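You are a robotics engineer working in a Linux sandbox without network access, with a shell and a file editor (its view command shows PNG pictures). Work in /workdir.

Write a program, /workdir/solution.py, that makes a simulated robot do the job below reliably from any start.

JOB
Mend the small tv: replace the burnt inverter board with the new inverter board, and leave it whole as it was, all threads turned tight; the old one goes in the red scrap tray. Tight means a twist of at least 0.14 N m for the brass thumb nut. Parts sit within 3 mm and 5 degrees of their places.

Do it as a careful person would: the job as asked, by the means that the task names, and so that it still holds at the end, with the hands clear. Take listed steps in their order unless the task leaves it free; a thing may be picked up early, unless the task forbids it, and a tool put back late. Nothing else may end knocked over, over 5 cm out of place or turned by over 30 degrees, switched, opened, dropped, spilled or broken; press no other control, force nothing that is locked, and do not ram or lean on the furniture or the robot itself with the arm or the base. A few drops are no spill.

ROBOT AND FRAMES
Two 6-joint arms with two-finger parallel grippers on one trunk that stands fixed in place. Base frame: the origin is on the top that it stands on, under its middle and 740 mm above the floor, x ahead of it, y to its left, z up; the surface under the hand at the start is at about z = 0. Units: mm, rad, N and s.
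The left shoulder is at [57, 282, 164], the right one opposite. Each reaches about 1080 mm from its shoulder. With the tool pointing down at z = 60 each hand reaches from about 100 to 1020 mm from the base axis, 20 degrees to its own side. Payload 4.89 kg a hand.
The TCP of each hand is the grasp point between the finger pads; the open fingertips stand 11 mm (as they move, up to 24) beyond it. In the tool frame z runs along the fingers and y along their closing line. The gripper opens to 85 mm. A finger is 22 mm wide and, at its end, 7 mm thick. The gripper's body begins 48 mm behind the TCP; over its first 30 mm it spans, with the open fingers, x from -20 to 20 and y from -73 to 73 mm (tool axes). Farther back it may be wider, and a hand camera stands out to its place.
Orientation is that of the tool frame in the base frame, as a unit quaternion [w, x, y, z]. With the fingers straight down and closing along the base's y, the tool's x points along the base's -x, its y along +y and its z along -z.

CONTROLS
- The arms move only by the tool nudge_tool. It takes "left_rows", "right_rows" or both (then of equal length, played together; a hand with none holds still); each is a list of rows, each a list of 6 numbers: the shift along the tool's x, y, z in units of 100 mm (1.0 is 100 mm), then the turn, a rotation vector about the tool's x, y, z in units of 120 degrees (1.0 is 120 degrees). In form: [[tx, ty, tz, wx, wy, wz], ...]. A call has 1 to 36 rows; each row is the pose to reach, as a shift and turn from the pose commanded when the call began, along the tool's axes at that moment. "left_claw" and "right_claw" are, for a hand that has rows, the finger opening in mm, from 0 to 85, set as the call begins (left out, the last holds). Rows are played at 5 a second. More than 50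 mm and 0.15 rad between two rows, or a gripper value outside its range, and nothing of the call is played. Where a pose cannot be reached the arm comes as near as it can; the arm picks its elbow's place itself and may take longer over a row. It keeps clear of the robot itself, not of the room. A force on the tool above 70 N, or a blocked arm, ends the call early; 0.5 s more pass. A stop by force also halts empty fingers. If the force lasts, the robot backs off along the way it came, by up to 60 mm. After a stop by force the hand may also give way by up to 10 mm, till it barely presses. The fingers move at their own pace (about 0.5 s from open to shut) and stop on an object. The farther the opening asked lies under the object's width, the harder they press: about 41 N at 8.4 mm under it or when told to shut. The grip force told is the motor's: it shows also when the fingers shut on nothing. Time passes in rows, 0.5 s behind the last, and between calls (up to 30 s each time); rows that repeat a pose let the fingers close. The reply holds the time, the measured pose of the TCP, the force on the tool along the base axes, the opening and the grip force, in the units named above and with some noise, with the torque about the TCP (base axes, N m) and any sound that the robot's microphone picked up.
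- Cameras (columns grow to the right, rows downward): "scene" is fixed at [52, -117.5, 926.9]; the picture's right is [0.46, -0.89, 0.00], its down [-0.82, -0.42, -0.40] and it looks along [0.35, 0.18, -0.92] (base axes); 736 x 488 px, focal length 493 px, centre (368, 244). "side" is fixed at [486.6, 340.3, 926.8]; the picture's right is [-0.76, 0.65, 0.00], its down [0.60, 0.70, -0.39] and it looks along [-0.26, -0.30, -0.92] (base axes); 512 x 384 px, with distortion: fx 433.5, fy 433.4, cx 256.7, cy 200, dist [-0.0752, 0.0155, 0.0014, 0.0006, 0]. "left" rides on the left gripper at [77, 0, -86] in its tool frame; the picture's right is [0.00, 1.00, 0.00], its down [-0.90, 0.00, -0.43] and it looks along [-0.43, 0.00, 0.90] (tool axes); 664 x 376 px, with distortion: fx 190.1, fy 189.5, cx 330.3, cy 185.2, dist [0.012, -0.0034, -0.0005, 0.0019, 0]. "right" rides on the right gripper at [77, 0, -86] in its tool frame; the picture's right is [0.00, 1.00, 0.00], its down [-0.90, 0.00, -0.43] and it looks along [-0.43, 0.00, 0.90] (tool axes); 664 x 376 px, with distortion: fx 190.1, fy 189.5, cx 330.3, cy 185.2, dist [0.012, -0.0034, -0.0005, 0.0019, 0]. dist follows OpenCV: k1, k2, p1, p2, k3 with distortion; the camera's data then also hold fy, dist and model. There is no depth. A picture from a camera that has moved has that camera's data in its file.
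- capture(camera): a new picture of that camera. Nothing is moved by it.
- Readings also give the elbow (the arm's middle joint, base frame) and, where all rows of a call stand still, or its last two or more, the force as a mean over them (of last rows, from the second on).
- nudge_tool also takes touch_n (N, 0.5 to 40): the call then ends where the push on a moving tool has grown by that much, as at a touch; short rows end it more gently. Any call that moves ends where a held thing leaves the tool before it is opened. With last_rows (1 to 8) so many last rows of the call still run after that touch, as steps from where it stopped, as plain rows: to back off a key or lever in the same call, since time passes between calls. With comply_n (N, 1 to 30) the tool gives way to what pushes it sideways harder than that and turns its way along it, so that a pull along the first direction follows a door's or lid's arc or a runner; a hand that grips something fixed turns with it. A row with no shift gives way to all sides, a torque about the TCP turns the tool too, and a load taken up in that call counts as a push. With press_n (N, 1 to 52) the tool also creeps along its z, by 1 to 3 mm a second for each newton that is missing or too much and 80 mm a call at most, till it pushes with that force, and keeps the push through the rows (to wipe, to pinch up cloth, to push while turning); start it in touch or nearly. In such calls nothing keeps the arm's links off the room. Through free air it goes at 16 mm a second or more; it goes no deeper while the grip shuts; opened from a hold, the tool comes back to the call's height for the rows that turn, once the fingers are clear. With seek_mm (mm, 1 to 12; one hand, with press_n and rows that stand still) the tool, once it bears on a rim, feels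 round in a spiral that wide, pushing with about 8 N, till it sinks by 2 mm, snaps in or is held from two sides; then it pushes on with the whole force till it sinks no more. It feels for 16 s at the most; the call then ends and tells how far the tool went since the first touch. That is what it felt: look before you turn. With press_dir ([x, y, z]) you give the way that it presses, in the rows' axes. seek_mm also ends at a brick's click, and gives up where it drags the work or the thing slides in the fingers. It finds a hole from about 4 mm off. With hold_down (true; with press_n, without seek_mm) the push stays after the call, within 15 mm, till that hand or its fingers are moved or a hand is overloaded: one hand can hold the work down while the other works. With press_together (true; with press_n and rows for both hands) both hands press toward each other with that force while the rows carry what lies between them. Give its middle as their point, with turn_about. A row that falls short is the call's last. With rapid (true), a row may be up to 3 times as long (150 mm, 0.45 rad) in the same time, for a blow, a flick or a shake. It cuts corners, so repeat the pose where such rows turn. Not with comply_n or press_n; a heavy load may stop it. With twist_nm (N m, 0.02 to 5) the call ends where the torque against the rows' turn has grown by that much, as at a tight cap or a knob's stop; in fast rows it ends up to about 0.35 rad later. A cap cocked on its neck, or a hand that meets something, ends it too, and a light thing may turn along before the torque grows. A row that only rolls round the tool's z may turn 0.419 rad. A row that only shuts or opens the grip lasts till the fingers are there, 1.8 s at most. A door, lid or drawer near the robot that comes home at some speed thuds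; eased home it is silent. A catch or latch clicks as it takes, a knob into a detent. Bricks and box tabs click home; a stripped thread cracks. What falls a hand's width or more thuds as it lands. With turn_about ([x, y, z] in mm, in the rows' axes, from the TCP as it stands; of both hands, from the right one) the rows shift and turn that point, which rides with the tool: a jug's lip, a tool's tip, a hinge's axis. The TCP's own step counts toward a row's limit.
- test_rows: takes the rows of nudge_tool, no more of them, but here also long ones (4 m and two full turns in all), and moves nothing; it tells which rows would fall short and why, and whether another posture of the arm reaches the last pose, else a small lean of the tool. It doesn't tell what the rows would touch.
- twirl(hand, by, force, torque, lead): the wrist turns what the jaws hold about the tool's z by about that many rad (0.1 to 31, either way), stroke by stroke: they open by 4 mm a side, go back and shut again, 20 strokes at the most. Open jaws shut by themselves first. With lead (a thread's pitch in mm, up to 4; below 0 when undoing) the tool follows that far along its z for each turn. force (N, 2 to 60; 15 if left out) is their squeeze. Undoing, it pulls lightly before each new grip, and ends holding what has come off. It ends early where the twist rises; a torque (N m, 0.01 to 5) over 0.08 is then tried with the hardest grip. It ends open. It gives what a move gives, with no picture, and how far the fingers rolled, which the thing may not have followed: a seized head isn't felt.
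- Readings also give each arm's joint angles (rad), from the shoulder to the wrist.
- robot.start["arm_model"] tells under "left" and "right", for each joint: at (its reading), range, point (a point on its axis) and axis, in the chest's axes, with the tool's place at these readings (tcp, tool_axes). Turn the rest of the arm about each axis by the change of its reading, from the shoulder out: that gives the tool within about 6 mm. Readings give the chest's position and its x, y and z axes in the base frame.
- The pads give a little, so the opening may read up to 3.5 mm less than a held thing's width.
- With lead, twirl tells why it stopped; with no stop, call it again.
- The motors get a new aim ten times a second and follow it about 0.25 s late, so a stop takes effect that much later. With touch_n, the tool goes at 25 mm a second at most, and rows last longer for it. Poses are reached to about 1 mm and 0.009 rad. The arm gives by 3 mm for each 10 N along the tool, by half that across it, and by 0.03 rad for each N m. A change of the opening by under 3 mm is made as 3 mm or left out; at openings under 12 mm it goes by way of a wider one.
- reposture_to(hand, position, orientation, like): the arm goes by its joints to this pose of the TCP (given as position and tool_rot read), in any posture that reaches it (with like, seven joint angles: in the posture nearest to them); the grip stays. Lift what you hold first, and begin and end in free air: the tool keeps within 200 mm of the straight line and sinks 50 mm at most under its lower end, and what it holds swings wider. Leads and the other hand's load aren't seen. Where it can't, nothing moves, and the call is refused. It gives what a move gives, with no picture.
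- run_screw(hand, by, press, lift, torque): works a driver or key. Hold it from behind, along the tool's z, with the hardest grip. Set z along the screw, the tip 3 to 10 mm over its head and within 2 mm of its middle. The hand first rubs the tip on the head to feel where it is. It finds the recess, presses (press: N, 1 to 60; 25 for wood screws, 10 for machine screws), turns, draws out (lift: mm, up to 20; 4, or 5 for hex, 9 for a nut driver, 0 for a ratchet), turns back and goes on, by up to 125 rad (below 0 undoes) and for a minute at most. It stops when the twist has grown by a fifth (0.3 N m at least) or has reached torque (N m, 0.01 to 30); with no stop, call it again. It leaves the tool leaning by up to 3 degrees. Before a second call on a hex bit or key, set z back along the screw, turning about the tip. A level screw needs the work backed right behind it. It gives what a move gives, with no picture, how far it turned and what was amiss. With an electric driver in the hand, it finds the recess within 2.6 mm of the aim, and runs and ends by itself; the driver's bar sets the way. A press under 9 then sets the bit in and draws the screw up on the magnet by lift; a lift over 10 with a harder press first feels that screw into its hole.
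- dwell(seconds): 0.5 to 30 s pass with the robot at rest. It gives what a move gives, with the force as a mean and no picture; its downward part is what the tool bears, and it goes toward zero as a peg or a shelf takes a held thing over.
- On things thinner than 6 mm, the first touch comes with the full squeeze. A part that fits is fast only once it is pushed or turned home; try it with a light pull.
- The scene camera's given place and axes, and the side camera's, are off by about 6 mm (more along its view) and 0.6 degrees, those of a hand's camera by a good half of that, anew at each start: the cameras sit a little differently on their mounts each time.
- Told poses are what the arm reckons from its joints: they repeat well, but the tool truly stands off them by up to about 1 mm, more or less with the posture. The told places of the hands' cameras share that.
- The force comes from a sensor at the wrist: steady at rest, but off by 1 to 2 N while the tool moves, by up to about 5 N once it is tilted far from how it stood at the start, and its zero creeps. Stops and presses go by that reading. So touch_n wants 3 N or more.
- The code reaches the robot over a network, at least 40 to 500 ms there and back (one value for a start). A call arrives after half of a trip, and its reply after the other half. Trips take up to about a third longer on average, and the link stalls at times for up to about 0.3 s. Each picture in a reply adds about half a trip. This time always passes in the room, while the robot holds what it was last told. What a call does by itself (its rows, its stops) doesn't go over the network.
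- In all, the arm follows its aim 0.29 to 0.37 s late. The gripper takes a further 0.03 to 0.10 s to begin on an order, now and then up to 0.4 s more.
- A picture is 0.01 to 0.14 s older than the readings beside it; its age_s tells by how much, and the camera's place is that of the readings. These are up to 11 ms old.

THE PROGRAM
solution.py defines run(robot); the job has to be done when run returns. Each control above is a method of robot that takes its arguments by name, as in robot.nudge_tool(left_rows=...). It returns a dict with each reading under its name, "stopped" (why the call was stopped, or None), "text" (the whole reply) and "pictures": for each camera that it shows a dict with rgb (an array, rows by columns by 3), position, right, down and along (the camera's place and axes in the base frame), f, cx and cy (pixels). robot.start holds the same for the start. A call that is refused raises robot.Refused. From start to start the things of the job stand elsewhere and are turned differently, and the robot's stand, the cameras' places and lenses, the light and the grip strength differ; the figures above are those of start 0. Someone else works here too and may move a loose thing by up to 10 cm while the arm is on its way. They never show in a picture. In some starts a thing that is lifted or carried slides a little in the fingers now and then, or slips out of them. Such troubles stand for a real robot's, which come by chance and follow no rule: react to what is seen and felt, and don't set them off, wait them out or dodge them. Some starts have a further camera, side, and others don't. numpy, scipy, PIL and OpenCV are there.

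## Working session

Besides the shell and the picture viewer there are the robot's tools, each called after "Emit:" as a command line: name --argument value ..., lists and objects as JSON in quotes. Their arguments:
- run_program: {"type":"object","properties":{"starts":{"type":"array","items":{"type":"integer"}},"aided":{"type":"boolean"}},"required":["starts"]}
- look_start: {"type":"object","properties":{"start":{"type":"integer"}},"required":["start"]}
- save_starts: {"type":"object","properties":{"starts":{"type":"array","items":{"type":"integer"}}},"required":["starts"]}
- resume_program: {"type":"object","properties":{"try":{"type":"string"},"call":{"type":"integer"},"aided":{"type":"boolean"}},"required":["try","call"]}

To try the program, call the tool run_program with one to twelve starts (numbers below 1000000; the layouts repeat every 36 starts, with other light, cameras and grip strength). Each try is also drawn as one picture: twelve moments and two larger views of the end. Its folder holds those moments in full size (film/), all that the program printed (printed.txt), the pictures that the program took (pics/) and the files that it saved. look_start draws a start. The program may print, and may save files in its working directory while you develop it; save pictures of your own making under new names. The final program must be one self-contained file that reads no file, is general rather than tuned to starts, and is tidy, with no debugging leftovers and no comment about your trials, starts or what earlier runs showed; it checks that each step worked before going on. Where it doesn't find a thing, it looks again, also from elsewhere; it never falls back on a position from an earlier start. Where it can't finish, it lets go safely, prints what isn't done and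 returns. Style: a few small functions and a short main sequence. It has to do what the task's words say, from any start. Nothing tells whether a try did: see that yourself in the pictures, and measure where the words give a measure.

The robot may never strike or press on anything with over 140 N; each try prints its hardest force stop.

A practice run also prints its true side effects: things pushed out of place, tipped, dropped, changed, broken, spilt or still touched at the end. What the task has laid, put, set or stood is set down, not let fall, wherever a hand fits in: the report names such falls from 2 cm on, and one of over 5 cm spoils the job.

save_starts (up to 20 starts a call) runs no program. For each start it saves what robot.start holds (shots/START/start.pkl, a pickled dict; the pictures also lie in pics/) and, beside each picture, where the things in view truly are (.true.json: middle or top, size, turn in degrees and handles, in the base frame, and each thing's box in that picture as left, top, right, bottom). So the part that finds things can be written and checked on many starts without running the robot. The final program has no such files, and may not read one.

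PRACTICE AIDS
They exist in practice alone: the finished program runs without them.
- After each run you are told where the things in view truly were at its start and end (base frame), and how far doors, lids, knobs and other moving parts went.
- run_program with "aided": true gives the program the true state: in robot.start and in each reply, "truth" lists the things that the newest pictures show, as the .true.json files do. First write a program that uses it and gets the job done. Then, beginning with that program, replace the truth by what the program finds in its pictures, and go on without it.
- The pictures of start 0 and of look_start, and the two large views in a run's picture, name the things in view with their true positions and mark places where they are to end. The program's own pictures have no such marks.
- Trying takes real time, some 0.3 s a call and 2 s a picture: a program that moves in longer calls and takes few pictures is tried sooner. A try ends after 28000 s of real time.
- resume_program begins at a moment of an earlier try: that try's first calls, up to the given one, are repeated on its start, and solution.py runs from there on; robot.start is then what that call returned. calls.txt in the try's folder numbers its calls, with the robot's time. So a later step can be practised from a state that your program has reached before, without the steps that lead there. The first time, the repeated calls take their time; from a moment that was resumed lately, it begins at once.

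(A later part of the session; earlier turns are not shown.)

```bash
cd /workdir/src; cat a_head.py b_vision.py c_motion.py
```

```text
"""Replace the burnt inverter board of the small TV, working with the left hand and its camera.

A pose is (x, y, z, yaw, pitch, roll) in mm and degrees. A hand's pose has all
angles at zero when its fingers point down and close along the base's y.
"""
import functools
import itertools
from collections import Counter
from dataclasses import dataclass, field, replace

import cv2
import numpy as np
from scipy.optimize import least_squares
from scipy.spatial.transform import Rotation


class Trouble(Exception):
    """A step did not work and may be tried again."""


class DeadEnd(Exception):
    """The job cannot go on."""


# ---------------------------------------------------------------- poses

def pose(x=0, y=0, z=0, yaw=0, pitch=0, roll=0):
    return np.array([x, y, z, yaw, pitch, roll], float)


def attitude(p):
    return Rotation.from_euler('ZYX', p[3:], degrees=True)


def placed(p, points):
    return attitude(p).apply(points) + p[:3]


def compose(a, b):
    """The pose that is b in the frame of a."""
    return np.r_[placed(a, b[:3]), (attitude(a) * attitude(b)).as_euler('ZYX', degrees=True)]


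def inverse(p):
    back = attitude(p).inv()
    return np.r_[-back.apply(p[:3]), back.as_euler('ZYX', degrees=True)]


def at_height(p, z):
    return np.r_[p[:2], z, p[3:]]


def wrap(angle):
    return (angle + 180) % 360 - 180


def apart(a, b):
    return np.linalg.norm(a[:3] - b[:3])


def tilt(p):
    return np.degrees(np.arccos(np.prod(np.cos(np.radians(p[4:])))))


# ---------------------------------------------------------------- seeing

# Colour contrasts (weights of red, green, blue) by which an outline's inside stands out.
LIGHT, DARK, ANY = (.33, .33, .33), (-.33, -.33, -.33), (0, 0, 0)
BLUE, WARM, GREEN, OLIVE, RED = (-.45, 0, .45), (.45, 0, -.45), (-.6, .6, 0), (-.6, .6, -.3), (.4, -.4, 0)
CELL = 3.0     # mm, in views that are redrawn from above
AGREED = 0.62  # the share of a thing's edges that must show for it to count as seen


def box(x0, x1, y0, y1, z, contrast, wall=0):
    """A rectangle's edge points: rows of x, y, z, outward normal, height of the wall below, contrast."""
    corners = np.array([(x0, y0), (x1, y0), (x1, y1), (x0, y1), (x0, y0)], float)
    rows = []
    for a, b, normal in zip(corners, corners[1:], [(0, -1), (1, 0), (0, 1), (-1, 0)]):
        for point in np.linspace(a, b, round(np.linalg.norm(b - a) / 3) + 1)[1:-1]:
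            rows.append([*point, z, *normal, 0, wall, *contrast])
    return np.array(rows)


def ring(x, y, radius, z, contrast, wall=0):
    """A circle's edge points."""
    turns = np.linspace(0, 2 * np.pi, max(12, round(3 * radius)), endpoint=False)
    return np.array([[x + radius * np.cos(t), y + radius * np.sin(t), z, np.cos(t), np.sin(t), 0, wall, *contrast]
                     for t in turns])


class View:
    """A picture. The mount is the camera's shift (mm) and turn (degrees) from where it is told to be."""

    def __init__(self, picture, mount):
        self.picture, self.mount = picture, mount
        self.rgb = cv2.GaussianBlur(picture['rgb'].astype(np.float32), (0, 0), 0.7)
        self.clear = np.zeros(self.rgb.shape[:2], np.uint8)
        self.clear[4:-4, 4:-4] = 1

    def hide_fingers(self, tcp, opening):
        middle = self.project(tcp)
        finger = np.array([(0.72 * opening, -41), (opening + 22, -41), (opening + 30, 0), (opening + 85, 0),
                           (opening + 245, 150), (0, 150), (0, 52), (0.72 * opening, 52)])
        for side in (1, -1):
            cv2.fillPoly(self.clear, [np.int32(middle + finger * (side, 1))], 0)

    def project(self, points, mount=None):
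        p, mount = self.picture, self.mount if mount is None else mount
        ray = (points - p['position']) @ np.array([p['right'], p['down'], p['along']]).T - mount[:3]
        ray = ray @ Rotation.from_rotvec(mount[3:], degrees=True).as_matrix()
        x, y = np.moveaxis(np.clip(ray[..., :2] / np.maximum(ray[..., 2:], 1), -2.2, 2.2), -1, 0)
        k1, k2, p1, p2, k3 = p.get('dist', np.zeros(5))
        r2 = x * x + y * y
        gain = 1 + r2 * (k1 + r2 * (k2 + r2 * k3))
        u = x * gain + 2 * p1 * x * y + p2 * (r2 + 2 * x * x)
        v = y * gain + 2 * p2 * x * y + p1 * (r2 + 2 * y * y)
        return np.stack([p['cx'] + p['f'] * u, p['cy'] + p.get('fy', p['f']) * v], -1)

    def hide(self, points):
        """Leave out the part of the picture that these points span."""
        cv2.fillConvexPoly(self.clear, cv2.convexHull(np.int32(self.project(points))), 0)

    def shows(self, px):
        u, v = np.moveaxis(np.clip(px, 0, np.array(self.clear.shape[::-1]) - 1).astype(int), -1, 0)
        return self.clear[v, u] > 0

    def sample(self, px):
        return cv2.remap(self.rgb, np.float32(px), None, cv2.INTER_CUBIC, borderMode=cv2.BORDER_REPLICATE)

    def from_above(self, xs, ys, z):
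        """The colours on a level grid, and which of them are in view."""
        px = self.project(np.stack(np.broadcast_arrays(xs[None], ys[:, None], z), -1))
        return self.sample(px), self.shows(px)

    def outline(self, shape, at):
        """The shape's edge points, each at the foot of its wall if that faces the camera."""
        sight = placed(inverse(at), self.picture['position']) - shape[:, :3]
        return shape[:, :3] - np.outer(shape[:, 6] * ((sight * shape[:, 3:6]).sum(1) > 0), [0, 0, 1])

    def edges(self, shape, at, reach):
        """Per point of the shape: the edge within reach pixels, its normal, its strength and how far off it is."""
        points = self.outline(shape, at)
        px, along, out = (self.project(placed(at, points + 0.5 * step))
                          for step in (0, np.cross([0, 0, 1], shape[:, 3:6]), shape[:, 3:6]))
        along = (along - px) / (np.linalg.norm(along - px, axis=1, keepdims=True) + 1e-9)
        normal = np.c_[-along[:, 1], along[:, 0]]
        normal *= np.sign((normal * (out - px)).sum(1, keepdims=True))
        steps = np.arange(-reach - 1, reach + 1.1, 0.5)
        strip = px[:, None] + steps[:, None] * normal[:, None]
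        profile = sum(self.sample(strip + k * along[:, None]) for k in (-0.8, 0, 0.8)) / 3
        drop, contrast = profile[:, :-2] - profile[:, 2:], shape[:, None, 7:]
        slope = np.where(contrast.any(2), (drop * contrast).sum(2), np.sqrt((drop ** 2).mean(2)))
        before, here, after, steps = slope[:, :-2], slope[:, 1:-1], slope[:, 2:], steps[2:-2]
        peaks = np.where((here >= before) & (here > after) & (here > 0), here, 0)
        best = np.arange(len(px)), (np.sqrt(peaks) * np.exp(-(steps / reach) ** 2)).argmax(1)
        bend = np.minimum(before[best] - 2 * here[best] + after[best], -1e-6)
        offset = steps[best[1]] + np.clip(0.25 * (before[best] - after[best]) / bend, -.5, .5)
        return px + offset[:, None] * normal, normal, np.where(self.shows(px), peaks[best], np.nan), offset


def fit(shape, views, starts, slack, reaches=(4, 3, 2, 2)):
    """Lay the shape's edges on those of the views, from a first guess of its pose in each. The slack tells
    how far each number of the pose may stray; six more numbers let the views' camera mount move too."""
    first = np.r_[starts[0], views[0].mount]
    state, free = first.copy(), np.flatnonzero(slack)
    stiffness = 1 / np.array(slack, float)[free] ** 2
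    for reach in reaches:
        outlines = [view.outline(shape, start) for view, start in zip(views, starts)]
        found = [view.edges(shape, start, reach) for view, start in zip(views, starts)]
        edge, normal, strength, _ = map(np.concatenate, zip(*found))
        trust = np.clip(np.nan_to_num(strength) / 5, 0, 1) + 1e-9

        def misses(trial):
            px = [view.project(placed(trial[:6], points), trial[6:]) for view, points in zip(views, outlines)]
            return ((np.vstack(px) - edge) * normal).sum(1)

        for _ in range(4):
            miss = misses(state)
            rates = np.array([(misses(state + 0.01 * np.eye(12)[i]) - miss) / 0.01 for i in free])
            scale = max(0.3 * reach, 1.5 * np.average(abs(miss), weights=trust))
            weighted = rates * trust / (1 + (miss / scale) ** 2) ** 2
            state[free] -= np.linalg.solve(weighted @ rates.T + np.diag(stiffness),
                                           weighted @ miss + stiffness * (state - first)[free])
        views[0].mount[:], starts = state[6:], [state[:6]] * len(views)
    return state[:6]


def agreement(shape, view, at):
    """The share of the shape's edges in view that the picture bears out."""
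    _, _, strength, offset = view.edges(shape, at, 2)
    return np.sum((strength > 2.5) & (abs(offset) < 0.8)) / max(np.isfinite(strength).sum(), 0.5 * len(shape))


def best_fit(shape, views, starts, slack, reaches=(4, 3, 2, 2)):
    """The best fit from several starts, or None if the views bear none of them out."""
    fits = [fit(shape, views, [start] * len(views), slack, reaches) for start in starts]
    scores = [np.mean([agreement(shape, view, p) for view in views]) for p in fits]
    return fits[np.argmax(scores)] if max(scores, default=0) > AGREED else None


def search(shape, view, around, span, stances, count=5):
    """The poses within span of a place at which the shape's edges best meet like ones in the view.
    Each stance, a pose that gives height and slant only, is tried at every place and yaw."""
    shape = shape[np.linspace(0, len(shape) - 1, min(len(shape), 90)).astype(int)]
    margin, cells = int(np.linalg.norm(shape[:, :3], axis=1).max() / CELL) + 1, int(2 * span / CELL) + 1
    steps = np.arange(-margin, cells + margin, 0.5) * CELL - span

    @functools.cache
    def slopes(level):
        colours, seen = view.from_above(around[0] + steps, around[1] + steps, level * CELL)
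        colours = cv2.GaussianBlur(np.log(np.maximum(colours, 0) + 20), (0, 0), 0.7)
        return [cv2.Sobel(colours, -1, *axis) * seen[..., None] for axis in ((1, 0), (0, 1))]

    @functools.cache
    def votes(level, contrast, direction):
        """Where such an edge shows, counting for less among many like it."""
        gx, gy = (cv2.transform(slope, np.float32([contrast if any(contrast) else LIGHT])) for slope in slopes(level))
        c, s = np.float32([np.cos(direction * np.pi / 8), np.sin(direction * np.pi / 8)])
        inward = -(gx * c + gy * s) if any(contrast) else abs(gx * c + gy * s)
        met = np.maximum(inward - 1.5 * abs(gx * s - gy * c), 0) / (cv2.magnitude(gx, gy) + 0.15)
        met = cv2.dilate(met, np.ones((3, 3)))[::2, ::2]
        return met - cv2.GaussianBlur(met, (0, 0), 3)

    tries = [stance + pose(yaw=yaw) for stance in stances for yaw in np.arange(-180, 180, 3)]
    best, winner = np.zeros((cells, cells), np.float32), np.zeros((cells, cells), int)
    contrasts = [tuple(row) for row in shape[:, 7:].tolist()]
    for number, at in enumerate(tries):
        corners = np.rint(placed(at, shape[:, :3]) / CELL).astype(int) + (margin, margin, 0)
        normals = attitude(at).apply(shape[:, 3:6])
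        directions = np.rint(np.arctan2(normals[:, 1], normals[:, 0]) * 8 / np.pi) % 16
        score = np.zeros_like(best)
        for (i, j, level), contrast, direction in zip(corners.tolist(), contrasts, directions.tolist()):
            score += votes(level, contrast, direction)[j:j + cells, i:i + cells]
        winner[score > best] = number
        np.maximum(best, score, out=best)
    found = []
    for _ in range(count):
        cell = cv2.minMaxLoc(best)[3]
        found.append(tries[winner[cell[::-1]]] + pose(*(around[:2] + CELL * np.array(cell) - span)))
        cv2.circle(best, cell, 3, 0, -1)
    return found


# ---------------------------------------------------------------- moving

ARM_AXIS = np.array([60.0, 420.0])  # the left arm swings about this upright
ARM_OFFSET = 127                    # its hand stands this far to the side of its plane
INNER_LANE = 275                    # nearest to the upright that the hand can go at any yaw
NARROW_SWING = 20
WRIST_RANGE = 160
SHUT_FINGERTIPS = 24                # how far they stand beyond the TCP
HOVER = 108                         # at this height what the hand carries clears the TV
OVER_ALL = 330                      # at this height the hand clears the leaflet
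FINGERS_DOWN = Rotation.from_euler('y', 180, degrees=True)


def polar(p):
    """Bearing and distance from the left arm's upright."""
    x, y = p[:2] - ARM_AXIS
    return np.degrees(np.arctan2(y, x)), np.hypot(x, y)


def neutral_yaw(p):
    """The left hand's yaw at this place with its wrist in the middle of its range."""
    bearing, distance = polar(p)
    return bearing + np.degrees(np.arcsin(ARM_OFFSET / max(distance, 2 * ARM_OFFSET)))


def wrist(p):
    return wrap(p[3] - neutral_yaw(p))


def above(p):
    return at_height(p, max(HOVER, p[2]))


def route(a, b):
    """Waypoints of the left hand. It makes wide swings close to its base, clear of the post and the leaflet."""
    start, end = (np.array([*polar(p), p[2], wrist(p), *p[4:]]) for p in (a, b))
    swing = abs(end[0] - start[0])
    lane = max(INNER_LANE, min(start[1], end[1]) - 8 * (swing - NARROW_SWING))
    corners = [start, end] if swing < NARROW_SWING else [start, *(np.r_[p[0], lane, p[2:]] for p in (start, end)), end]
    path = np.vstack([np.linspace(p, q, 10) for p, q in zip(corners, corners[1:])])
    bearing = np.radians(path[:, 0])
    path[:, :2] = ARM_AXIS + path[:, 1:2] * np.c_[np.cos(bearing), np.sin(bearing)]
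    path[:, 3] += [neutral_yaw(p) for p in path]
    return path


def spaced(path, step, turn):
    """Poses along the path, at most step mm and turn degrees apart, without its first."""
    path = np.array(path)
    path[:, 3] = np.unwrap(path[:, 3], period=360)
    change = np.diff(path, axis=0)
    effort = np.maximum(np.linalg.norm(change[:, :3], axis=1) / step, np.linalg.norm(change[:, 3:], axis=1) / turn)
    marks = np.r_[0, np.cumsum(effort + 1e-6)]
    wanted = np.linspace(0, marks[-1], int(marks[-1]) + 2)[1:]
    return np.array([np.interp(wanted, marks, column) for column in path.T]).T


class Hand:
    """One arm. It keeps both the pose that is measured and the aim from which rows count."""

    def __init__(self, robot, name):
        self.robot, self.name = robot, name
        self.mount = np.zeros(6)
        self.load = 0  # the width of what it holds
        self.read(robot.start)
        self.aim = self.pose

    def read(self, reply):
        w, x, y, z = reply[self.name + '_tool_rot']
        angles = (Rotation.from_quat([x, y, z, w]) * FINGERS_DOWN).as_euler('ZYX', degrees=True)
        self.pose = np.r_[reply[self.name + '_position'], angles]
        self.opening = reply[self.name + '_gripper_width']
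        self.stopped = reply['stopped'] or ''

    def rows(self, path):
        to_tool = (attitude(self.aim) * FINGERS_DOWN).inv()
        rows, turn = [], np.zeros(3)
        for p in path:
            short = (to_tool * attitude(p) * FINGERS_DOWN).as_rotvec(degrees=True)
            long = short * (1 - 360 / max(np.linalg.norm(short), 1e-9))
            turn = min(short, long, key=lambda option: np.linalg.norm(option - turn))
            rows.append([*(to_tool.apply(p[:3] - self.aim[:3]) / 100).tolist(), *(turn / 120).tolist()])
        return rows

    def nudge(self, path, opening=None, **options):
        """Play these poses as rows; true if the last was reached."""
        if opening is not None:
            options[self.name + '_claw'] = opening
        reply = self.robot.nudge_tool(**{self.name + '_rows': self.rows(path)}, **options)
        self.read(reply)
        reached = not self.stopped and 'out of reach' not in reply['text']
        if reached:
            error = self.pose - path[-1]
            self.aim = path[-1] + 0.25 * np.r_[error[:3], wrap(error[3:])]
        elif "row's line" in self.stopped:
            self.aim = min(spaced([self.aim, *path], 0.2, 8), key=lambda p: apart(p, self.pose))
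        else:
            self.aim = self.pose
        if self.load and (self.opening < self.load - 4 or 'left the tool' in self.stopped):
            self.load = 0
            raise Trouble('a part slipped out of the fingers')
        return reached

    def follow(self, path, step=45, **options):
        path = spaced([self.aim, *path], step, 8)
        return all(self.nudge(path[first:first + 36], **options) for first in range(0, len(path), 36))

    def go(self, path, **options):
        """Follow a path gently with a load, and by feel when empty and low; true if its end was reached."""
        if not self.load and path[:, 2].min() < OVER_ALL:
            options['touch_n'] = 10
        return self.follow(path, 15 if self.load else 45, **options)

    def travel(self, target, dip=lambda path: 0, **options):
        """Go to a target, on the way lower by what dip gives for each point of the route."""
        path = route(self.aim, target)
        path[1:-1, 2] -= dip(path[1:-1, :3])
        if not self.go(path, **options):
            raise Trouble(f'the {self.name} hand did not get where it was sent: {self.stopped or "out of reach"}')

    def rise(self):
        self.follow([above(self.aim)], 15)

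    def feel(self, z, force=5):
        """Move straight up or down until something resists; true if nothing did."""
        return self.follow([at_height(self.aim, z)], 4, touch_n=force)

    def can_reach(self, target):
        """Whether the hand can travel to above the target and come down to it."""
        if abs(wrist(target)) > WRIST_RANGE:
            return False
        path = [*spaced(route(self.aim, above(target)), 80, 35), *spaced([above(target), target], 14, 35)]
        try:
            return 'fall short' not in self.robot.test_rows(**{self.name + '_rows': self.rows(path)})['text']
        except self.robot.Refused:
            return False

    def set_opening(self, opening):
        self.load = 0
        self.nudge([self.aim], opening)

    def grip(self, width):
        """Close on something of this width; true if it is there."""
        self.set_opening(max(width - 10, 0))
        self.load = width if abs(self.opening - width) < 4 else 0
        return self.load > 0

    def twirl(self, **options):
        """Turn a nut; gives the angle that the fingers rolled."""
        reply = self.robot.twirl(hand=self.name, **options)
        self.read(reply)
        self.aim = self.pose
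        return abs(reply['fingers rolled'])

    def look(self):
        view = View(self.robot.capture(camera=self.name)['pictures'][self.name], self.mount)
        view.hide_fingers(self.pose[:3], self.opening)
        return view
```

```bash
cd /workdir/src; cat d_things.py
```

```text
# ---------------------------------------------------------------- the things

STUD = 52  # from the middle of the stack to each stud

# How a plate may come to lie, and the first guesses around a rough pose from which a fit begins.
STANCES = [pose(z=z, pitch=pitch, roll=roll) for z in (0, 18, 36, 54) for pitch in range(-24, 25, 12)
           for roll in range(-40, 41, 20) if z + 10 > 1.05 * abs(pitch) + 0.42 * abs(roll)]
SHIFTS = [pose(x, yaw=yaw) for x in (0, -3, 3) for yaw in (0, 180)]


def cuboid(x0, x1, y0, y1, z0, z1):
    return np.array(list(itertools.product((x0, x1), (y0, y1), (z0, z1))), float)


@dataclass
class Grasp:
    hand: np.ndarray  # the hand's pose in the thing's frame
    width: float
    opening: float
    way: tuple = ()   # alike for grasps that put the fingertips at the same places

    def fingertips(self):
        across = [side * (self.opening / 2 + thickness) for side in (1, -1) for thickness in (0, 7)]
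        return placed(self.hand, np.array(list(itertools.product((-11, 0, 11), across, [-21]))))


def grasps(*ways):
    """Upright grasps first, then leaning ones whose fingertips are as low. A way is x, y, z, yaw, width, opening."""
    options = []
    for lean, way, flip in itertools.product((0, 20, 35, 48), ways, (0, 180)):
        c, s = np.cos(np.radians(lean)), np.sin(np.radians(lean))
        hand = compose(pose(*way[:3], way[3] + flip), pose(16 * s, 0, 23 * (c - 1) + 11 * s, pitch=lean))
        options.append(Grasp(hand, *way[4:], way))
    return tuple(options)


@dataclass(eq=False)
class Thing:
    """A thing's frame has its origin at the height of its underside."""
    name: str
    shape: np.ndarray        # the edges that it is known by
    extent: np.ndarray       # the corners of a box around it
    symmetry: float = 360    # the turn after which it looks the same
    grasps: tuple = ()       # the first is the one to mount it with
    seat: np.ndarray = None  # its pose in the TV's frame when mounted
    pose: np.ndarray = None
    sure: bool = True        # false from the time that fingers go for it until it is seen again
    toppled: int = 0         # degrees by which it lies turned over
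    twin: 'Thing' = None     # what it could be mistaken for
    tried: Counter = field(default_factory=Counter)  # ways of grasping it since it was last set down

    def corners(self):
        return placed(self.pose, self.extent)

    def gap(self, points):
        """Level distance of the points from the thing."""
        local = placed(inverse(pose(*self.pose[:4])), points)[..., :2]
        return np.linalg.norm(local - np.clip(local, self.extent[0, :2], self.extent[-1, :2]), axis=-1)

    def guesses(self, rough):
        """First guesses around the rough poses, but for those where its twin lies."""
        taken = [] if self.twin is None or self.twin.pose is None else [self.twin.pose]
        return [compose(p, shift) for p in rough if all(apart(p, q) > 18 for q in taken) for shift in SHIFTS]

    def seen_as_before(self, views, span):
        """Its pose in the best of the views if it lies within span of where it was, in the same stance."""
        around, found = pose(220, 50) if self.pose is None else self.pose, []
        for view in views:
            rough = [around, *search(self.shape, view, around, span, [around * (0, 0, 1, 0, 1, 1)])]
            seen = best_fit(self.shape, [view], self.guesses(rough), (20, 20, 8, 8))
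            if seen is not None and abs(seen[2] - around[2]) < 15:
                found.append((agreement(self.shape, view, seen),
                              fit(self.shape, [view], [at_height(seen, around[2])], (20, 20, 0, 8))))
        return max(found, key=lambda entry: entry[0], default=(0, None))[1]

    def glimpsed(self, views, around, span):
        """The pose that all the views agree on if it lies within span of a place, in any stance."""
        slack = (20, 20, 15, 10, 10, 10)
        found = [best_fit(self.shape, [view], self.guesses(search(self.shape, view, around, span, STANCES, 8)), slack)
                 for view in views]
        return best_fit(self.shape, views, self.guesses(p for p in found if p is not None), slack)

    def examined(self, views, rough):
        """Its pose by close views from several sides."""
        return self.glimpsed(views, rough, 40)

    def seen_in_hand(self, view, expected):
        """Its pose in the fingers, where it may have slid and tipped."""
        for pitch in (0, -8, 8, -16, 16):
            starts = [compose(expected, pose(x, pitch=pitch)) + pose(z=z)
                      for x in (0, -3, 3) for z in (0, 3, -3, -6, -9)]
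            seen = best_fit(self.shape, [view], starts, (5, 5, 3, 3, 3))
            if seen is not None:
                return seen
        return expected


def television():
    """Its frame stands midway between the studs; it is known by its blue and its orange board."""
    boards = np.vstack([box(-139.8, -10.2, 62.7, 132.5, 35.1, BLUE), box(19.7, 139.6, 62.9, 132.9, 34.9, WARM)])
    return Thing('TV', boards, cuboid(-170, 170, -55, 155, 0, 30))


def scrap_tray():
    return Thing('scrap tray', box(-95, 95, -60, 60, 23, RED, wall=8), cuboid(-95, 95, -60, 60, 0, 25), 180)


def inverter(burnt):
    """It is held by its transformer; its connector lies towards +x, as the label in the TV asks."""
    edges = [box(-61.7, 61.7, -24.65, 24.65, 1.2, OLIVE if burnt else GREEN),
             box(26.6, 36, -12.2, 12.2, 8.5, LIGHT if burnt else RED),
             *(ring(x, 0, 3, 1.2, ANY) for x in (-STUD, STUD)),
             *(ring(-31, y, 3.5, 12.5, LIGHT if burnt else ANY) for y in (-8, 8))]
    if not burnt:
        edges.append(box(-16.1, 16.1, -9.3, 9.3, 12.7, WARM, wall=8))
    return Thing('burnt board' if burnt else 'new board', np.vstack(edges), cuboid(-62, 62, -25, 25, 0, 15), 360,
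                 grasps((0, 0, 26.3, 0, 26, 40), (0, 0, 26.3, 90, 32, 37)), pose(z=37))


def insulating_frame():
    """It is held across its sides or, where these are not free, by one side or one end."""
    edges = [box(-62, 62, -25, 25, 15, ANY, wall=15), box(-42, 42, -21, 21, 15, ANY),
             *(ring(x, 0, 3.2, 15, DARK) for x in (-STUD, STUD))]
    ways = [*((x, 0, 22.8, 0, 50, 59) for x in (0, -35, 35)), *((0, y, 27, 0, 4, 18) for y in (-23, 23)),
            *((x, 0, 26, 90, 20, 30) for x in (-STUD, STUD))]
    return Thing('insulating frame', np.vstack(edges), cuboid(-62, 62, -25, 25, 0, 15), 180, grasps(*ways), pose(z=38.6))


def steel_cover():
    """It is held by the tabs in the middle of its sides, or by one of them."""
    edges = [box(-62, 62, -25, 25, 1.2, ANY), *(ring(x, 0, 3.2, 1.2, ANY) for x in (-STUD, STUD)),
             *(box(x - 1.2, x + 1.2, y - 6.45, y + 6.45, 1.2, DARK) for x in range(-30, 31, 6) for y in (-10, 10))]
    ways = [(0, 0, 22.3, 0, 50, 59), *((0, y, 26, 0, 1, 16) for y in (-24.4, 24.4)),
            *((x, 0, 22.3, 0, 50, 59) for x in (-15, 15))]
    return Thing('steel cover', np.vstack(edges), cuboid(-62, 62, -25, 25, 0, 11), 180, grasps(*ways), pose(z=53.6))


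# A thumb nut is a knurled disc on a collar. Each is a radius and two heights from the middle of the disc.
KNURL, COLLAR = (11.1, -4.5, 4.5), (5.5, -8.5, -4.5)
NUT_MIDDLE = {0: 8.5, 90: 11.1, 180: 4.5}  # its height above what the nut lies on, by how far that has toppled
NUT_GRASPS = grasps(*((x, y, 25.7, yaw, 22, 33) for x, y, yaw in [
    (0, 0, 0), (0, 0, 90), (-6, 0, 0), (6, 0, 0), (0, -6, 90), (0, 6, 90), (0, 0, 45), (0, 0, -45)]))

# A toppled nut is taken with the hand leaning one way, and set down nearly a quarter turn on with it leaning the
# other way. It is held so near to the fingers' ends that their corners stay off the table.
QUARTER_TURNS = {angle: [Grasp(compose(pose(z=NUT_MIDDLE[stance], pitch=lean), hold), 22, 33)
                         for stance, lean in ((angle, 41), (angle - 90, -41))]
                 for angle, hold in ((180, pose(-6.8, 0, 21.8)), (90, pose(1, 0, 20.7)))}


def brass(view, around, span, step):
    """On a level grid around a place: its points, how brassy they look, and whether their colour tells."""
    xs, ys = around[:2, None] + np.arange(-span, span, step)
    colours, seen = view.from_above(xs, ys, around[2])
    red, green, blue = np.moveaxis(np.log(np.maximum(colours, 0) + 6), -1, 0)
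    share = np.clip((green - blue - 0.5) / 0.4, 0, 1) * np.clip((0.32 - abs(red - green - 0.2)) / 0.08, 0, 1)
    points = np.stack(np.broadcast_arrays(xs[None], ys[:, None], around[2]), -1)
    return points, share * seen, seen & ((colours[..., 0] < 240) | (share > 0.5))


def silhouette(middle, blur, eye, points):
    """How far a nut with this middle, grown by some blur, covers each of the points as seen from the eye."""
    eye, points = placed(inverse(middle), eye), placed(inverse(middle), points.reshape(-1, 3))
    rays, cover = points - eye, 0
    nearest = -(rays[:, :2] @ eye[:2]) / (rays[:, :2] ** 2).sum(1)
    for radius, *heights in np.array([KNURL, COLLAR]) + (blur, -blur, blur):
        ends = np.sort((np.array(heights)[:, None] - eye[2]) / rays[:, 2], axis=0)
        passing = np.linalg.norm(eye[:2] + np.clip(nearest, *ends)[:, None] * rays[:, :2], axis=1)
        cover = np.maximum(cover, np.clip(0.5 + (radius - passing) / 2, 0, 1))
    return cover


def outlined_middle(views, rough):
    """The pose of a nut's middle with which its silhouettes cover the brass near a rough place, or None."""
    patches = [(view.picture['position'], *brass(view, rough, 22, 1)) for view in views]

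    def misfit(p):
        miss = np.concatenate([(silhouette(pose(*p[:5]), p[5], eye, points) - share.ravel()) * told.ravel()
                               for eye, points, share, told in patches])
        return miss * np.where(miss > 0, 0.6, 1)

    starts = [(0, 5), *((yaw, pitch) for pitch in (40, 88) for yaw in range(0, 360, 60))]
    best = min((least_squares(misfit, np.r_[rough[:3], start, 0], x_scale=(1, 1, 1, 10, 10, 1), max_nfev=15)
                for start in starts), key=lambda result: result.cost)
    covered = 2 * best.cost < 0.25 * sum(share.sum() for _, _, share, _ in patches) and abs(best.x[5]) < 2.5
    return pose(*best.x[:5]) if covered else None


def plain_face(views, at):
    """Whether the upper face of a nut at this pose is even, as the one without the collar is."""
    face = np.array([(r * np.cos(t), r * np.sin(t), 12.8) for r in (5, 6, 7, 8) for t in np.arange(0, 6.2, 0.2)])
    shades = np.log(np.maximum([view.sample(view.project(placed(at, face))[None])[0, :, 0] for view in views], 0) + 6)
    return np.median(np.std(shades.T - face @ np.linalg.lstsq(face, shades.T, rcond=None)[0], axis=0)) < 0.048


def heading(p):
    """The direction in which a pose's upright leans."""
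    x, y, _ = attitude(p).apply((0, 0, 1))
    return np.degrees(np.arctan2(y, x))


class Nut(Thing):
    """Once it has toppled, its pose is that of the spot under it, with the collar towards -x if it is on its rim."""

    def __init__(self, x):
        edges = [ring(0, 0, 11.3, 12.8, WARM, wall=3), ring(0, 0, 2.5, 12.8, DARK)]
        super().__init__('thumb nut', np.vstack(edges), cuboid(-12, 12, -12, 12, 0, 13), 1, NUT_GRASPS, pose(x, 0, 54.8))

    def topple(self, angle):
        self.toppled, self.symmetry = angle, 360 if angle == 90 else 1
        self.grasps = tuple(grasp for grasp in NUT_GRASPS if angle != 90 or grasp.way[3] == 0)

    def seen_as_before(self, views, span):
        seen = None if self.toppled else super().seen_as_before(views, span)
        return seen if seen is not None and plain_face(views, seen) else None

    def glimpsed(self, views, around, span):
        """The middle of the best blob of brass."""
        blobs = []
        for z in range(5, 70, 8):
            points, shares, _ = zip(*(brass(view, at_height(around, z), span, 2) for view in views))
            blob = np.subtract(*(cv2.GaussianBlur(np.mean(shares, 0), (0, 0), sigma) for sigma in (3, 7)))
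            blobs.append((blob.max(), pose(*points[0].reshape(-1, 3)[blob.argmax()])))
        strength, middle = max(blobs, key=lambda entry: entry[0])
        return middle if strength > 0.15 else None

    def examined(self, views, rough):
        """Its pose by its silhouettes in close views, from which it also learns how far it has toppled."""
        rough = self.glimpsed(views, rough, 90) if len(views) > 1 else None
        middle = None if rough is None else outlined_middle(views, rough)
        if middle is None:
            return None
        slanted = middle if tilt(middle) < 90 else compose(middle, pose(roll=180))
        starts = [compose(p, pose(z=-NUT_MIDDLE[0])) for p in (pose(*middle[:3]), slanted)]
        seen = best_fit(self.shape, views, starts, (5, 5, 5, 0, 15, 15))
        if seen is not None and tilt(seen) < 60 and plain_face(views, seen):
            self.topple(0)
            if tilt(seen) > 12:
                return pose(*seen[:3], heading(seen), tilt(seen))
            return fit(self.shape, views, starts[:1] * len(views), (5, 5, 5))
        self.topple(90 if tilt(slanted) > 55 else 180)
        return pose(*middle[:2], middle[2] - NUT_MIDDLE[self.toppled], heading(middle))

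    def seen_in_hand(self, view, expected):
        """Its pose in the fingers. Only a clear slide downwards can be told from this one view."""
        edges = np.vstack([ring(0, 0, 11.1, 12.8, WARM, wall=9), ring(0, 0, 2.5, 12.8, DARK)])
        starts = [] if self.toppled else [expected - pose(z=z) for z in (0, 3, 6, 9)]
        seen = best_fit(edges, [view], starts, (0.5, 0.5, 4))
        return seen if seen is not None and seen[2] < expected[2] - 2.3 else expected
```

```bash
cd /workdir/src; cat e_job.py
```

```text
# ---------------------------------------------------------------- finding

LOOKOUTS = (pose(330, 300, 400), pose(250, 0, 380, -60), pose(130, 120, 380, -170), pose(330, 300, 400, 140))
RIGHT_HAND_REST = pose(255, -158, 680, 30)
TV_TRANSFORMER = cuboid(70, 100, 87, 113, 35, 55)


class Table:
    """A map of where the table is bare, but for the things of the job."""
    XS, YS = np.arange(-200., 900, 10), np.arange(-600., 900, 10)

    def __init__(self, views, things):
        points = np.stack(np.broadcast_arrays(self.XS[None], self.YS[:, None], 0), -1)
        known = np.min([thing.gap(points.reshape(-1, 3)) for thing in things], axis=0).reshape(points.shape[:2]) < 40
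        bare = known | (np.linalg.norm(points[..., :2] - ARM_AXIS, axis=-1) < 240)
        middle = np.linalg.norm(points[..., :2] - (200, 100), axis=-1) < 280
        for view in views:
            colours, seen = view.from_above(self.XS, self.YS, 0)
            tint = cv2.blur(np.diff(np.log(np.maximum(colours, 0) + 10), axis=-1), (3, 3))
            bare |= seen & (abs(tint - np.median(tint[seen & middle & ~known], 0)) < 0.05).all(-1)
        bare = cv2.morphologyEx(np.uint8(bare), cv2.MORPH_CLOSE, np.ones((3, 3)))
        self.distances = 10 * cv2.distanceTransform(bare, cv2.DIST_L2, 5)

    def room(self, points):
        """How far rows of points are from the leaflet, the table's edge and all else that is unknown."""
        cells = np.float32((points[..., :2] - (self.XS[0], self.YS[0])) / 10)
        return cv2.remap(self.distances, cells, None, cv2.INTER_LINEAR)

    def safe_spots(self):
        """Points with room all along the hand's way to them from the inner lane."""
        bearings, distances = np.radians(np.arange(-110, 30, 1.5)), np.arange(INNER_LANE + 15, 830, 15.)
        spots = ARM_AXIS + distances[None, :, None] * np.c_[np.cos(bearings), np.sin(bearings)][:, None]
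        free = np.minimum.accumulate(self.room(spots), axis=1) > 105
        return np.c_[spots[free], np.zeros(free.sum())]


class Scene:
    """The left hand, the things, and what is known of where they are."""

    def __init__(self, robot):
        self.robot, self.hand = robot, Hand(robot, 'left')
        self.tv, self.tray, self.old, self.new = television(), scrap_tray(), inverter(True), inverter(False)
        self.frame, self.cover, self.nuts = insulating_frame(), steel_cover(), [Nut(-STUD), Nut(STUD)]
        self.things = [self.tv, self.tray, self.old, self.new, self.frame, self.cover, *self.nuts]
        for a, b in (self.nuts, (self.old, self.new)):
            a.twin, b.twin = b, a
        self.held = self.grasp = self.table = None
        self.spots = np.zeros((0, 3))

    def others(self, thing):
        return [other for other in self.things if other is not thing]

    def on_tv(self, thing):
        if thing.pose is None or thing is self.held:
            return False
        return thing.pose[2] > 22 and self.tv.gap(thing.pose[:3]) == 0

    def mounted(self, thing):
        """Whether it is at its seat or, if a nut, anywhere on its stud."""
        p = compose(inverse(compose(self.tv.pose, thing.seat)), thing.pose)
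        upright_over_it = np.hypot(*p[:2]) < 3 and tilt(p) < 5 and not thing.toppled
        return upright_over_it and (-4 < p[2] < 12 if thing in self.nuts else abs(p[2]) < 4 and abs(p[3]) < 5)

    def note(self, thing, seen):
        """Take a measured pose, if there is one, as the thing's. What lies on the TV has moved with it."""
        if seen is None:
            return False
        if thing.pose is not None and not (thing in self.nuts and tilt(seen) > 1):
            turned = wrap(seen[3] - (self.tv if thing in self.nuts else thing).pose[3])
            seen = compose(seen, pose(yaw=-thing.symmetry * round(turned / thing.symmetry)))
        if thing is self.tv:
            for rider in list(filter(self.on_tv, self.things)):
                rider.pose = compose(seen, compose(inverse(thing.pose), rider.pose))
        thing.pose, thing.sure = seen, True
        return True

    def look(self):
        """A view from the hand. What it holds is measured in it and then left out of it."""
        view, thing = self.hand.look(), self.held
        if thing:
            thing.pose = thing.seen_in_hand(view, compose(self.hand.pose, inverse(self.grasp.hand)))
            self.grasp = replace(self.grasp, hand=compose(inverse(thing.pose), self.hand.pose))
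            view.hide(thing.corners())
        return view

    def views_from(self, lookouts):
        for lookout in lookouts:
            if self.hand.can_reach(lookout):
                if self.hand.go(route(self.hand.aim, lookout), opening=None if self.held else 85):
                    yield self.look()

    def views_around(self, p, z, turns):
        """Views from over a place, or from as near to it as is safe, facing several ways."""
        over = pose(*min(self.spots, key=lambda spot: apart(spot, p), default=p)[:2], z)
        return self.views_from(over + pose(yaw=neutral_yaw(over) + turn) for turn in turns)

    def without_lookalikes(self, thing, view):
        """The view without what else has the colour of a nut, if one is sought."""
        if thing in self.nuts:
            view.hide(placed(self.tv.pose, TV_TRANSFORMER))
            for other in [thing.twin] if self.mounted(self.new) else [thing.twin, self.new]:
                view.hide(other.corners())
        return view

    def sweep(self, thing):
        """Views in which to seek a thing, each with the middle and the span of the search: near, then far."""
        for z, turns in () if thing.pose is None else ((170, (0, 120, -120)), (230, (-60, 60, 150))):
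            for view in self.views_around(thing.pose, z, turns):
                yield view, thing.pose, z
        for view in self.views_from(LOOKOUTS):
            yield view, pose(220, 0), 450
        yield View(self.robot.capture(camera='scene')['pictures']['scene'], np.zeros(6)), pose(220, 0), 450

    def find(self, thing):
        """Look for a thing from one place after another. A part may lie anyhow, so it is then seen from all sides."""
        for turn, (view, around, span) in zip(itertools.cycle((0, 30, -30)), self.sweep(thing)):
            if thing.grasps:
                seen = thing.glimpsed([self.without_lookalikes(thing, view)], around, span)
                if seen is not None:
                    close = self.views_around(seen, max(HOVER, seen[2] + 85), np.array([0, 120, -120]) + turn)
                    seen = thing.examined([self.without_lookalikes(thing, each) for each in close], seen)
            else:
                seen = thing.seen_as_before([view], span)
            if self.note(thing, seen):
                return
        raise DeadEnd(f'the {thing.name} is nowhere to be seen')

    def unmoved(self, thing, view):
        """Measure a thing anew; true if it lies about as it did."""
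        before, toppled = thing.pose, thing.toppled
        if not self.note(thing, thing.seen_as_before([view], 130)):
            self.find(thing)
        return apart(before, thing.pose) < 12 and abs(wrap(before[3] - thing.pose[3])) < 8 and thing.toppled == toppled

    def calibrate(self):
        """Find the camera mount with which views of the TV from all sides agree; true if they do."""
        tv, views, starts = self.tv, [], []
        for view in itertools.chain(self.views_around(tv.pose, 200, [135]),
                                    self.views_around(tv.pose, 130, (135, 45, -45, -135)),
                                    self.views_from([above(tv.pose)])):
            seen = best_fit(tv.shape, [view], search(tv.shape, view, tv.pose, 40, [pose()]), (20, 20, 15, 8))
            if seen is not None:
                views.append(view)
                starts.append(seen)
        if len(views) > 3:
            starts[0] = at_height(starts[0], 0)
            seen = fit(tv.shape, views, starts, (30, 30, 0, 10, 0, 0, 5, 5, 8, .5, .5, .5), (4, 4, 3, 2, 2))
            if min(agreement(tv.shape, view, seen) for view in views) > AGREED:
                return self.note(tv, seen)
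        self.hand.mount[:] = 0
        self.find(tv)
        return False

    def prepare(self):
        """Move the right arm aside, find the things, measure the camera's mount and map the bare table."""
        right = Hand(self.robot, 'right')
        for hand, p in ((self.hand, at_height(self.hand.aim, 420)), (right, at_height(right.aim, 450)),
                        (self.hand, LOOKOUTS[0]), (right, RIGHT_HAND_REST)):
            if not hand.follow([p]):
                raise DeadEnd(f'the {hand.name} hand cannot get clear')
        views = list(self.views_from(LOOKOUTS))
        if not self.note(self.tv, self.tv.seen_as_before(views, 450)):
            self.find(self.tv)
        if not any(self.calibrate() for _ in range(3)):
            raise DeadEnd('the hand camera cannot be matched to the TV')
        for part in (self.old, self.frame, self.cover, *self.nuts):
            part.pose = compose(self.tv.pose, part.seat)
        for thing in (self.tray, self.new):
            if not self.note(thing, thing.seen_as_before(views, 450)):
                self.find(thing)
        self.table = Table(views, self.things)
        self.spots = self.table.safe_spots()


# ---------------------------------------------------------------- handling

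PITCH, THREAD = 0.8, 4.8  # of the studs, and how far a nut runs down on them
SEATED = 2.7              # a part that stands higher than this above its seat is not on the studs


def approach(at, grasp):
    """The hand's way down to a thing at this pose: upright at first, and at last along the thing's own upright."""
    near = compose(at, grasp.hand + pose(z=20))
    return [at_height(near, max(HOVER, near[2]) + tilt(at)), near, compose(at, grasp.hand)]


class Bench(Scene):
    """The work. A place is a function that gives the poses at which a thing may be set down there."""

    def aside(self, thing):
        """A nut waits on the chassis beside its stud, a plate on bare table as little as can be across the TV."""
        if thing in self.nuts:
            options = [compose(self.tv.pose, pose(np.sign(thing.seat[0]) * 90, 10, 30.5, yaw)) for yaw in (0, 180)]
            return sorted(options, key=lambda p: abs(wrist(p) - wrist(self.hand.aim)))
        across = np.mean([self.tv.gap(way) == 0 for way in np.linspace(thing.pose[:3], self.spots, 12)], axis=0)
        spots = self.spots[np.argsort(np.linalg.norm(self.spots - thing.pose[:3], axis=1) * (1 + 2 * across))]
        options = []
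        for turn in (0, 90, -90):
            yaws = np.array([neutral_yaw(p) for p in spots]) + turn
            half = 35 * np.c_[np.cos(np.radians(yaws)), np.sin(np.radians(yaws)), 0 * yaws]
            gaps = np.min([other.gap(spots + side * half) for other in self.others(thing) for side in (-1, 0, 1)], 0)
            options += [(i, pose(*spots[i], yaws[i])) for i in np.flatnonzero(gaps > 55)[:40:13]]
        return [p for _, p in sorted(options, key=lambda option: option[0])]

    def in_tray(self, thing):
        shifts = itertools.product((0, 18, -18), (0, 22, -22), (0, 180))
        return [compose(self.tray.pose, pose(x, y, 4, yaw)) for x, y, yaw in shifts]

    def on_studs(self, thing):
        return [compose(self.tv.pose, thing.seat + pose(z=THREAD if thing in self.nuts else 0))]

    def target(self, thing, grasp, place):
        """The first pose of the place at which the hand can set the thing down in this grasp."""
        return next((p for p in place(thing) if self.hand.can_reach(compose(p, grasp.hand))), None)

    def crowded(self, thing, grasp):
        """Whether the fingertips would come down on another thing."""
        tips = placed(thing.pose, grasp.fingertips())
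        return not self.mounted(thing) and any(np.any((other.gap(tips) < 1) & (tips[:, 2] < other.corners()[:, 2].max()))
                                               for other in self.others(thing))

    def choose_grasp(self, thing, place):
        """A grasp that serves for the place or, failing that, for shifting the thing to a better spot."""
        options = [(grasp, place) for grasp in (thing.grasps[:1] if place == self.on_studs else thing.grasps)]
        options += [(grasp, self.aside) for grasp in thing.grasps]
        options.sort(key=lambda option: 2 * thing.tried[option[0].way] + self.crowded(thing, option[0]))
        for grasp, aim in options:
            if self.hand.can_reach(compose(thing.pose, grasp.hand)) and self.target(thing, grasp, aim) is not None:
                return grasp, aim
        raise DeadEnd(f'the {thing.name} is out of reach')

    def come_down_on(self, thing, grasp):
        """Lower the open fingers around a thing, after a fresh look at it; gives how far they stay short."""
        self.hand.travel(approach(thing.pose, grasp)[0], opening=grasp.opening)
        guide = self.tv if self.mounted(thing) else thing
        if not thing.toppled and not self.unmoved(guide, self.look()):
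            raise Trouble(f'the {guide.name} was not where it had been')
        way = approach(thing.pose, grasp)
        self.hand.travel(way[0], opening=grasp.opening)
        thing.sure = False
        self.hand.follow(way[1:], 4, touch_n=5)
        short = apart(self.hand.aim, way[-1])
        if short > 4.5 + tilt(thing.pose) / 5:
            thing.tried[grasp.way] += 1
            raise Trouble(f'the fingers met something above the {thing.name}')
        return short

    def pick(self, thing, grasp):
        short = self.come_down_on(thing, grasp)
        if thing in self.nuts and self.mounted(thing):
            self.unscrew()
        if self.hand.grip(grasp.width):
            self.held, self.grasp = thing, replace(grasp, hand=grasp.hand + pose(z=short))
            if self.hand.feel(approach(thing.pose, grasp)[0][2], force=12):
                return
            self.release()
        thing.tried[grasp.way] += 1
        raise Trouble(f'the {thing.name} did not come up with the fingers')

    def hover(self, thing, place):
        """Carry the held thing, low where the TV allows, to above its place; gives its pose there."""
        support = {self.in_tray: self.tray, self.on_studs: self.tv}.get(place)
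        for _ in range(3):
            target = self.target(thing, self.grasp, place)
            if target is None:
                break
            self.hand.travel(above(compose(target, self.grasp.hand)), dip=lambda way: 42 * (self.tv.gap(way) > 110))
            view = self.look()
            if support is None:
                return target
            target = compose(inverse(support.pose), target)
            if self.unmoved(support, view):
                return compose(support.pose, target)
        raise Trouble(f'no place for the {thing.name} is in reach')

    def lower(self, target):
        """Lower the held thing until it rests; gives how far it then is above the target. If that is
        early, it may have slid in the fingers on the way."""
        z = compose(target, self.grasp.hand)[2]
        self.hand.feel(z - 8)
        if self.hand.pose[2] > z + SEATED:
            self.look()
        self.held.pose = compose(self.hand.pose, inverse(self.grasp.hand))
        return self.held.pose[2] - target[2]

    def put(self, thing, place):
        """Set the held thing down at its place, feeling for the studs if it stands on them."""
        target = self.hover(thing, place)
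        self.hand.travel(above(compose(target, self.grasp.hand)))
        height = self.lower(target)
        if place == self.on_studs and height > SEATED:
            self.hand.nudge([self.hand.aim] * 3, press_n=6, seek_mm=3)
            height = self.lower(target)
        if not -6 < height < (SEATED if place == self.on_studs else 10):
            self.spots = self.spots[(np.linalg.norm(self.spots - target[:3], axis=1) > 70) | (target[2] > 0)]
            raise Trouble(f'the {thing.name} did not come to rest at its place')
        thing.pose = pose(*thing.pose[:2], target[2], thing.pose[3])
        self.release()
        self.hand.rise()
        if not self.note(thing, thing.seen_as_before([self.look()], 20)):
            self.find(thing)
        if apart(thing.pose, target) > 15 or place == self.on_studs and not self.mounted(thing):
            thing.tried[self.grasp.way] += 1
            raise Trouble(f'the {thing.name} did not stay at its place')
        thing.tried.clear()

    def release(self):
        self.hand.set_opening(self.grasp.opening)
        self.held = None

    def bring(self, thing, place):
        """Move a thing to a place, by way of another spot if no grasp serves for both."""
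        for _ in range(3):
            grasp, aim = self.choose_grasp(thing, place)
            self.pick(thing, grasp)
            self.put(thing, aim)
            if aim == place:
                return
        raise Trouble(f'no grasp on the {thing.name} serves for its place')

    def recover(self, thing):
        """After trouble: set down what is still held, get clear, and look for the thing if it may have moved."""
        if self.hand.load:
            self.hand.rise()
            self.put(thing, self.aside)
        if self.held:
            thing.pose, self.held = compose(self.hand.pose, inverse(self.grasp.hand)), None
        self.hand.set_opening(min(self.hand.opening + 8, 85))
        self.hand.rise()
        if not thing.sure:
            self.find(thing)

    def persist(self, thing, step, *args):
        """Do a step with a thing, recovering from any trouble and trying again."""
        for attempt in range(12):
            try:
                if attempt:
                    self.recover(thing)
                return step(thing, *args)
            except Trouble as trouble:
                reason = str(trouble)
        raise DeadEnd(reason)

    def room_to_lean(self, nut, p, margin):
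        """Whether the hand has room to lean both ways over a nut at this pose."""
        line = placed(p, np.outer(np.linspace(-215, 215, 11), (1, 0, 0)))
        gap = min(other.gap(line[2:-2]).min() for other in self.others(nut))
        return self.table.room(line[None]).min() > 45 + margin and gap > 30 + margin

    def turning_places(self, nut):
        """Poses at which a toppled nut could be turned: where it lies, then on open table."""
        for yaw in range(0, 360, 360 if nut.toppled == 90 else 15):
            if nut.pose[2] < 5 and self.room_to_lean(nut, nut.pose + pose(yaw=yaw), 0):
                yield at_height(nut.pose + pose(yaw=yaw), 0)
        for spot in sorted(self.spots[::5], key=lambda spot: apart(spot, nut.pose)):
            options = (pose(*spot, neutral_yaw(spot) + turn) for turn in range(-150, 151, 30))
            yield from (p for p in options if self.room_to_lean(nut, p, 12))

    def turn_up(self, nut):
        """Bring a toppled nut to where it can be turned or, if it is there, give it a quarter turn."""
        take, leave = QUARTER_TURNS[nut.toppled]
        for p in itertools.islice(self.turning_places(nut), 80):
            if all(self.hand.can_reach(compose(p, grasp.hand)) for grasp in (take, leave)):
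                break
        else:
            raise DeadEnd('there is no room to set a toppled thumb nut upright')
        if np.any(p[:2] != nut.pose[:2]):
            return self.bring(nut, lambda _: [p])
        nut.pose = p
        self.pick(nut, take)
        nut.topple(nut.toppled - 90)
        self.grasp = leave
        self.put(nut, lambda _: [p])

    def unscrew(self):
        for _ in range(6):
            self.hand.twirl(by=-20, lead=-PITCH, force=35)
            if 'come off' in self.hand.stopped or 'nothing' in self.hand.stopped:
                return
        raise Trouble('a thumb nut does not come off')

    def tighten(self, nut):
        """Run a nut down from the top of its thread until the twist is well above what counts as tight."""
        grasp, rolled = Grasp(pose(z=27.2), 22, 33), 0
        nut.pose, = self.on_studs(nut)
        self.come_down_on(nut, grasp)
        for torque in (0.25, 0.25, 0.25, 0.25, 0.21, 0.18):
            self.hand.feel(nut.seat[2] + grasp.hand[2] + max(THREAD - PITCH * rolled / (2 * np.pi), 0))
            rolled += self.hand.twirl(by=16, lead=PITCH, force=25, torque=torque)
            if 'nothing' in self.hand.stopped or 'twist' in self.hand.stopped:
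                break
        if 'twist' not in self.hand.stopped:
            raise Trouble('a thumb nut does not get tight')
        self.hand.rise()

    def is_down(self, nut):
        """Touch the nut with shut fingers; true if it is as low as when it clamps the cover."""
        top = nut.seat[2] + nut.extent[-1, 2] + SHUT_FINGERTIPS
        self.hand.set_opening(0)
        self.hand.feel(top - 5)
        height = self.hand.pose[2] - top
        self.hand.rise()
        return abs(height) < 2.8

    def fasten(self, nut):
        for _ in range(6):
            if nut.toppled:
                self.turn_up(nut)
        if nut.toppled:
            raise Trouble('a thumb nut does not stay upright')
        if not self.mounted(nut):
            self.bring(nut, self.on_studs)
        self.tighten(nut)
        if not self.is_down(nut):
            self.bring(nut, self.aside)
            raise Trouble('a thumb nut does not run down')
        nut.pose, nut.sure = compose(self.tv.pose, nut.seat), True

    def get_clear(self):
        """Set down anything that is still held, and lift the hand away."""
        try:
            if self.hand.load:
                self.hand.feel(0)
                self.release()
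        except Trouble:
            pass
        self.hand.follow([at_height(self.hand.aim, 250)], 15)


def steps(bench):
    """What is to be done, in words and as a call."""
    def step(words, thing, work, *args):
        return words.format(thing.name), functools.partial(bench.persist, thing, work, *args)

    return [('finding the things', bench.prepare),
            *(step('taking off the {}', part, bench.bring, bench.aside)
              for part in (*bench.nuts, bench.cover, bench.frame)),
            step('putting the {} in the tray', bench.old, bench.bring, bench.in_tray),
            *(step('mounting the {}', part, bench.bring, bench.on_studs)
              for part in (bench.new, bench.frame, bench.cover)),
            *(step('fastening a {}', nut, bench.fasten) for nut in bench.nuts)]


def run(robot):
    bench = Bench(robot)
    todo = steps(bench)
    try:
        while todo:
            todo[0][1]()
            todo.pop(0)
        print('The TV is mended.')
    except (DeadEnd, robot.Refused) as trouble:
        print(f'Stopped: {trouble}. Not done: {"; ".join(words for words, _ in todo)}.')
    bench.get_clear()
```

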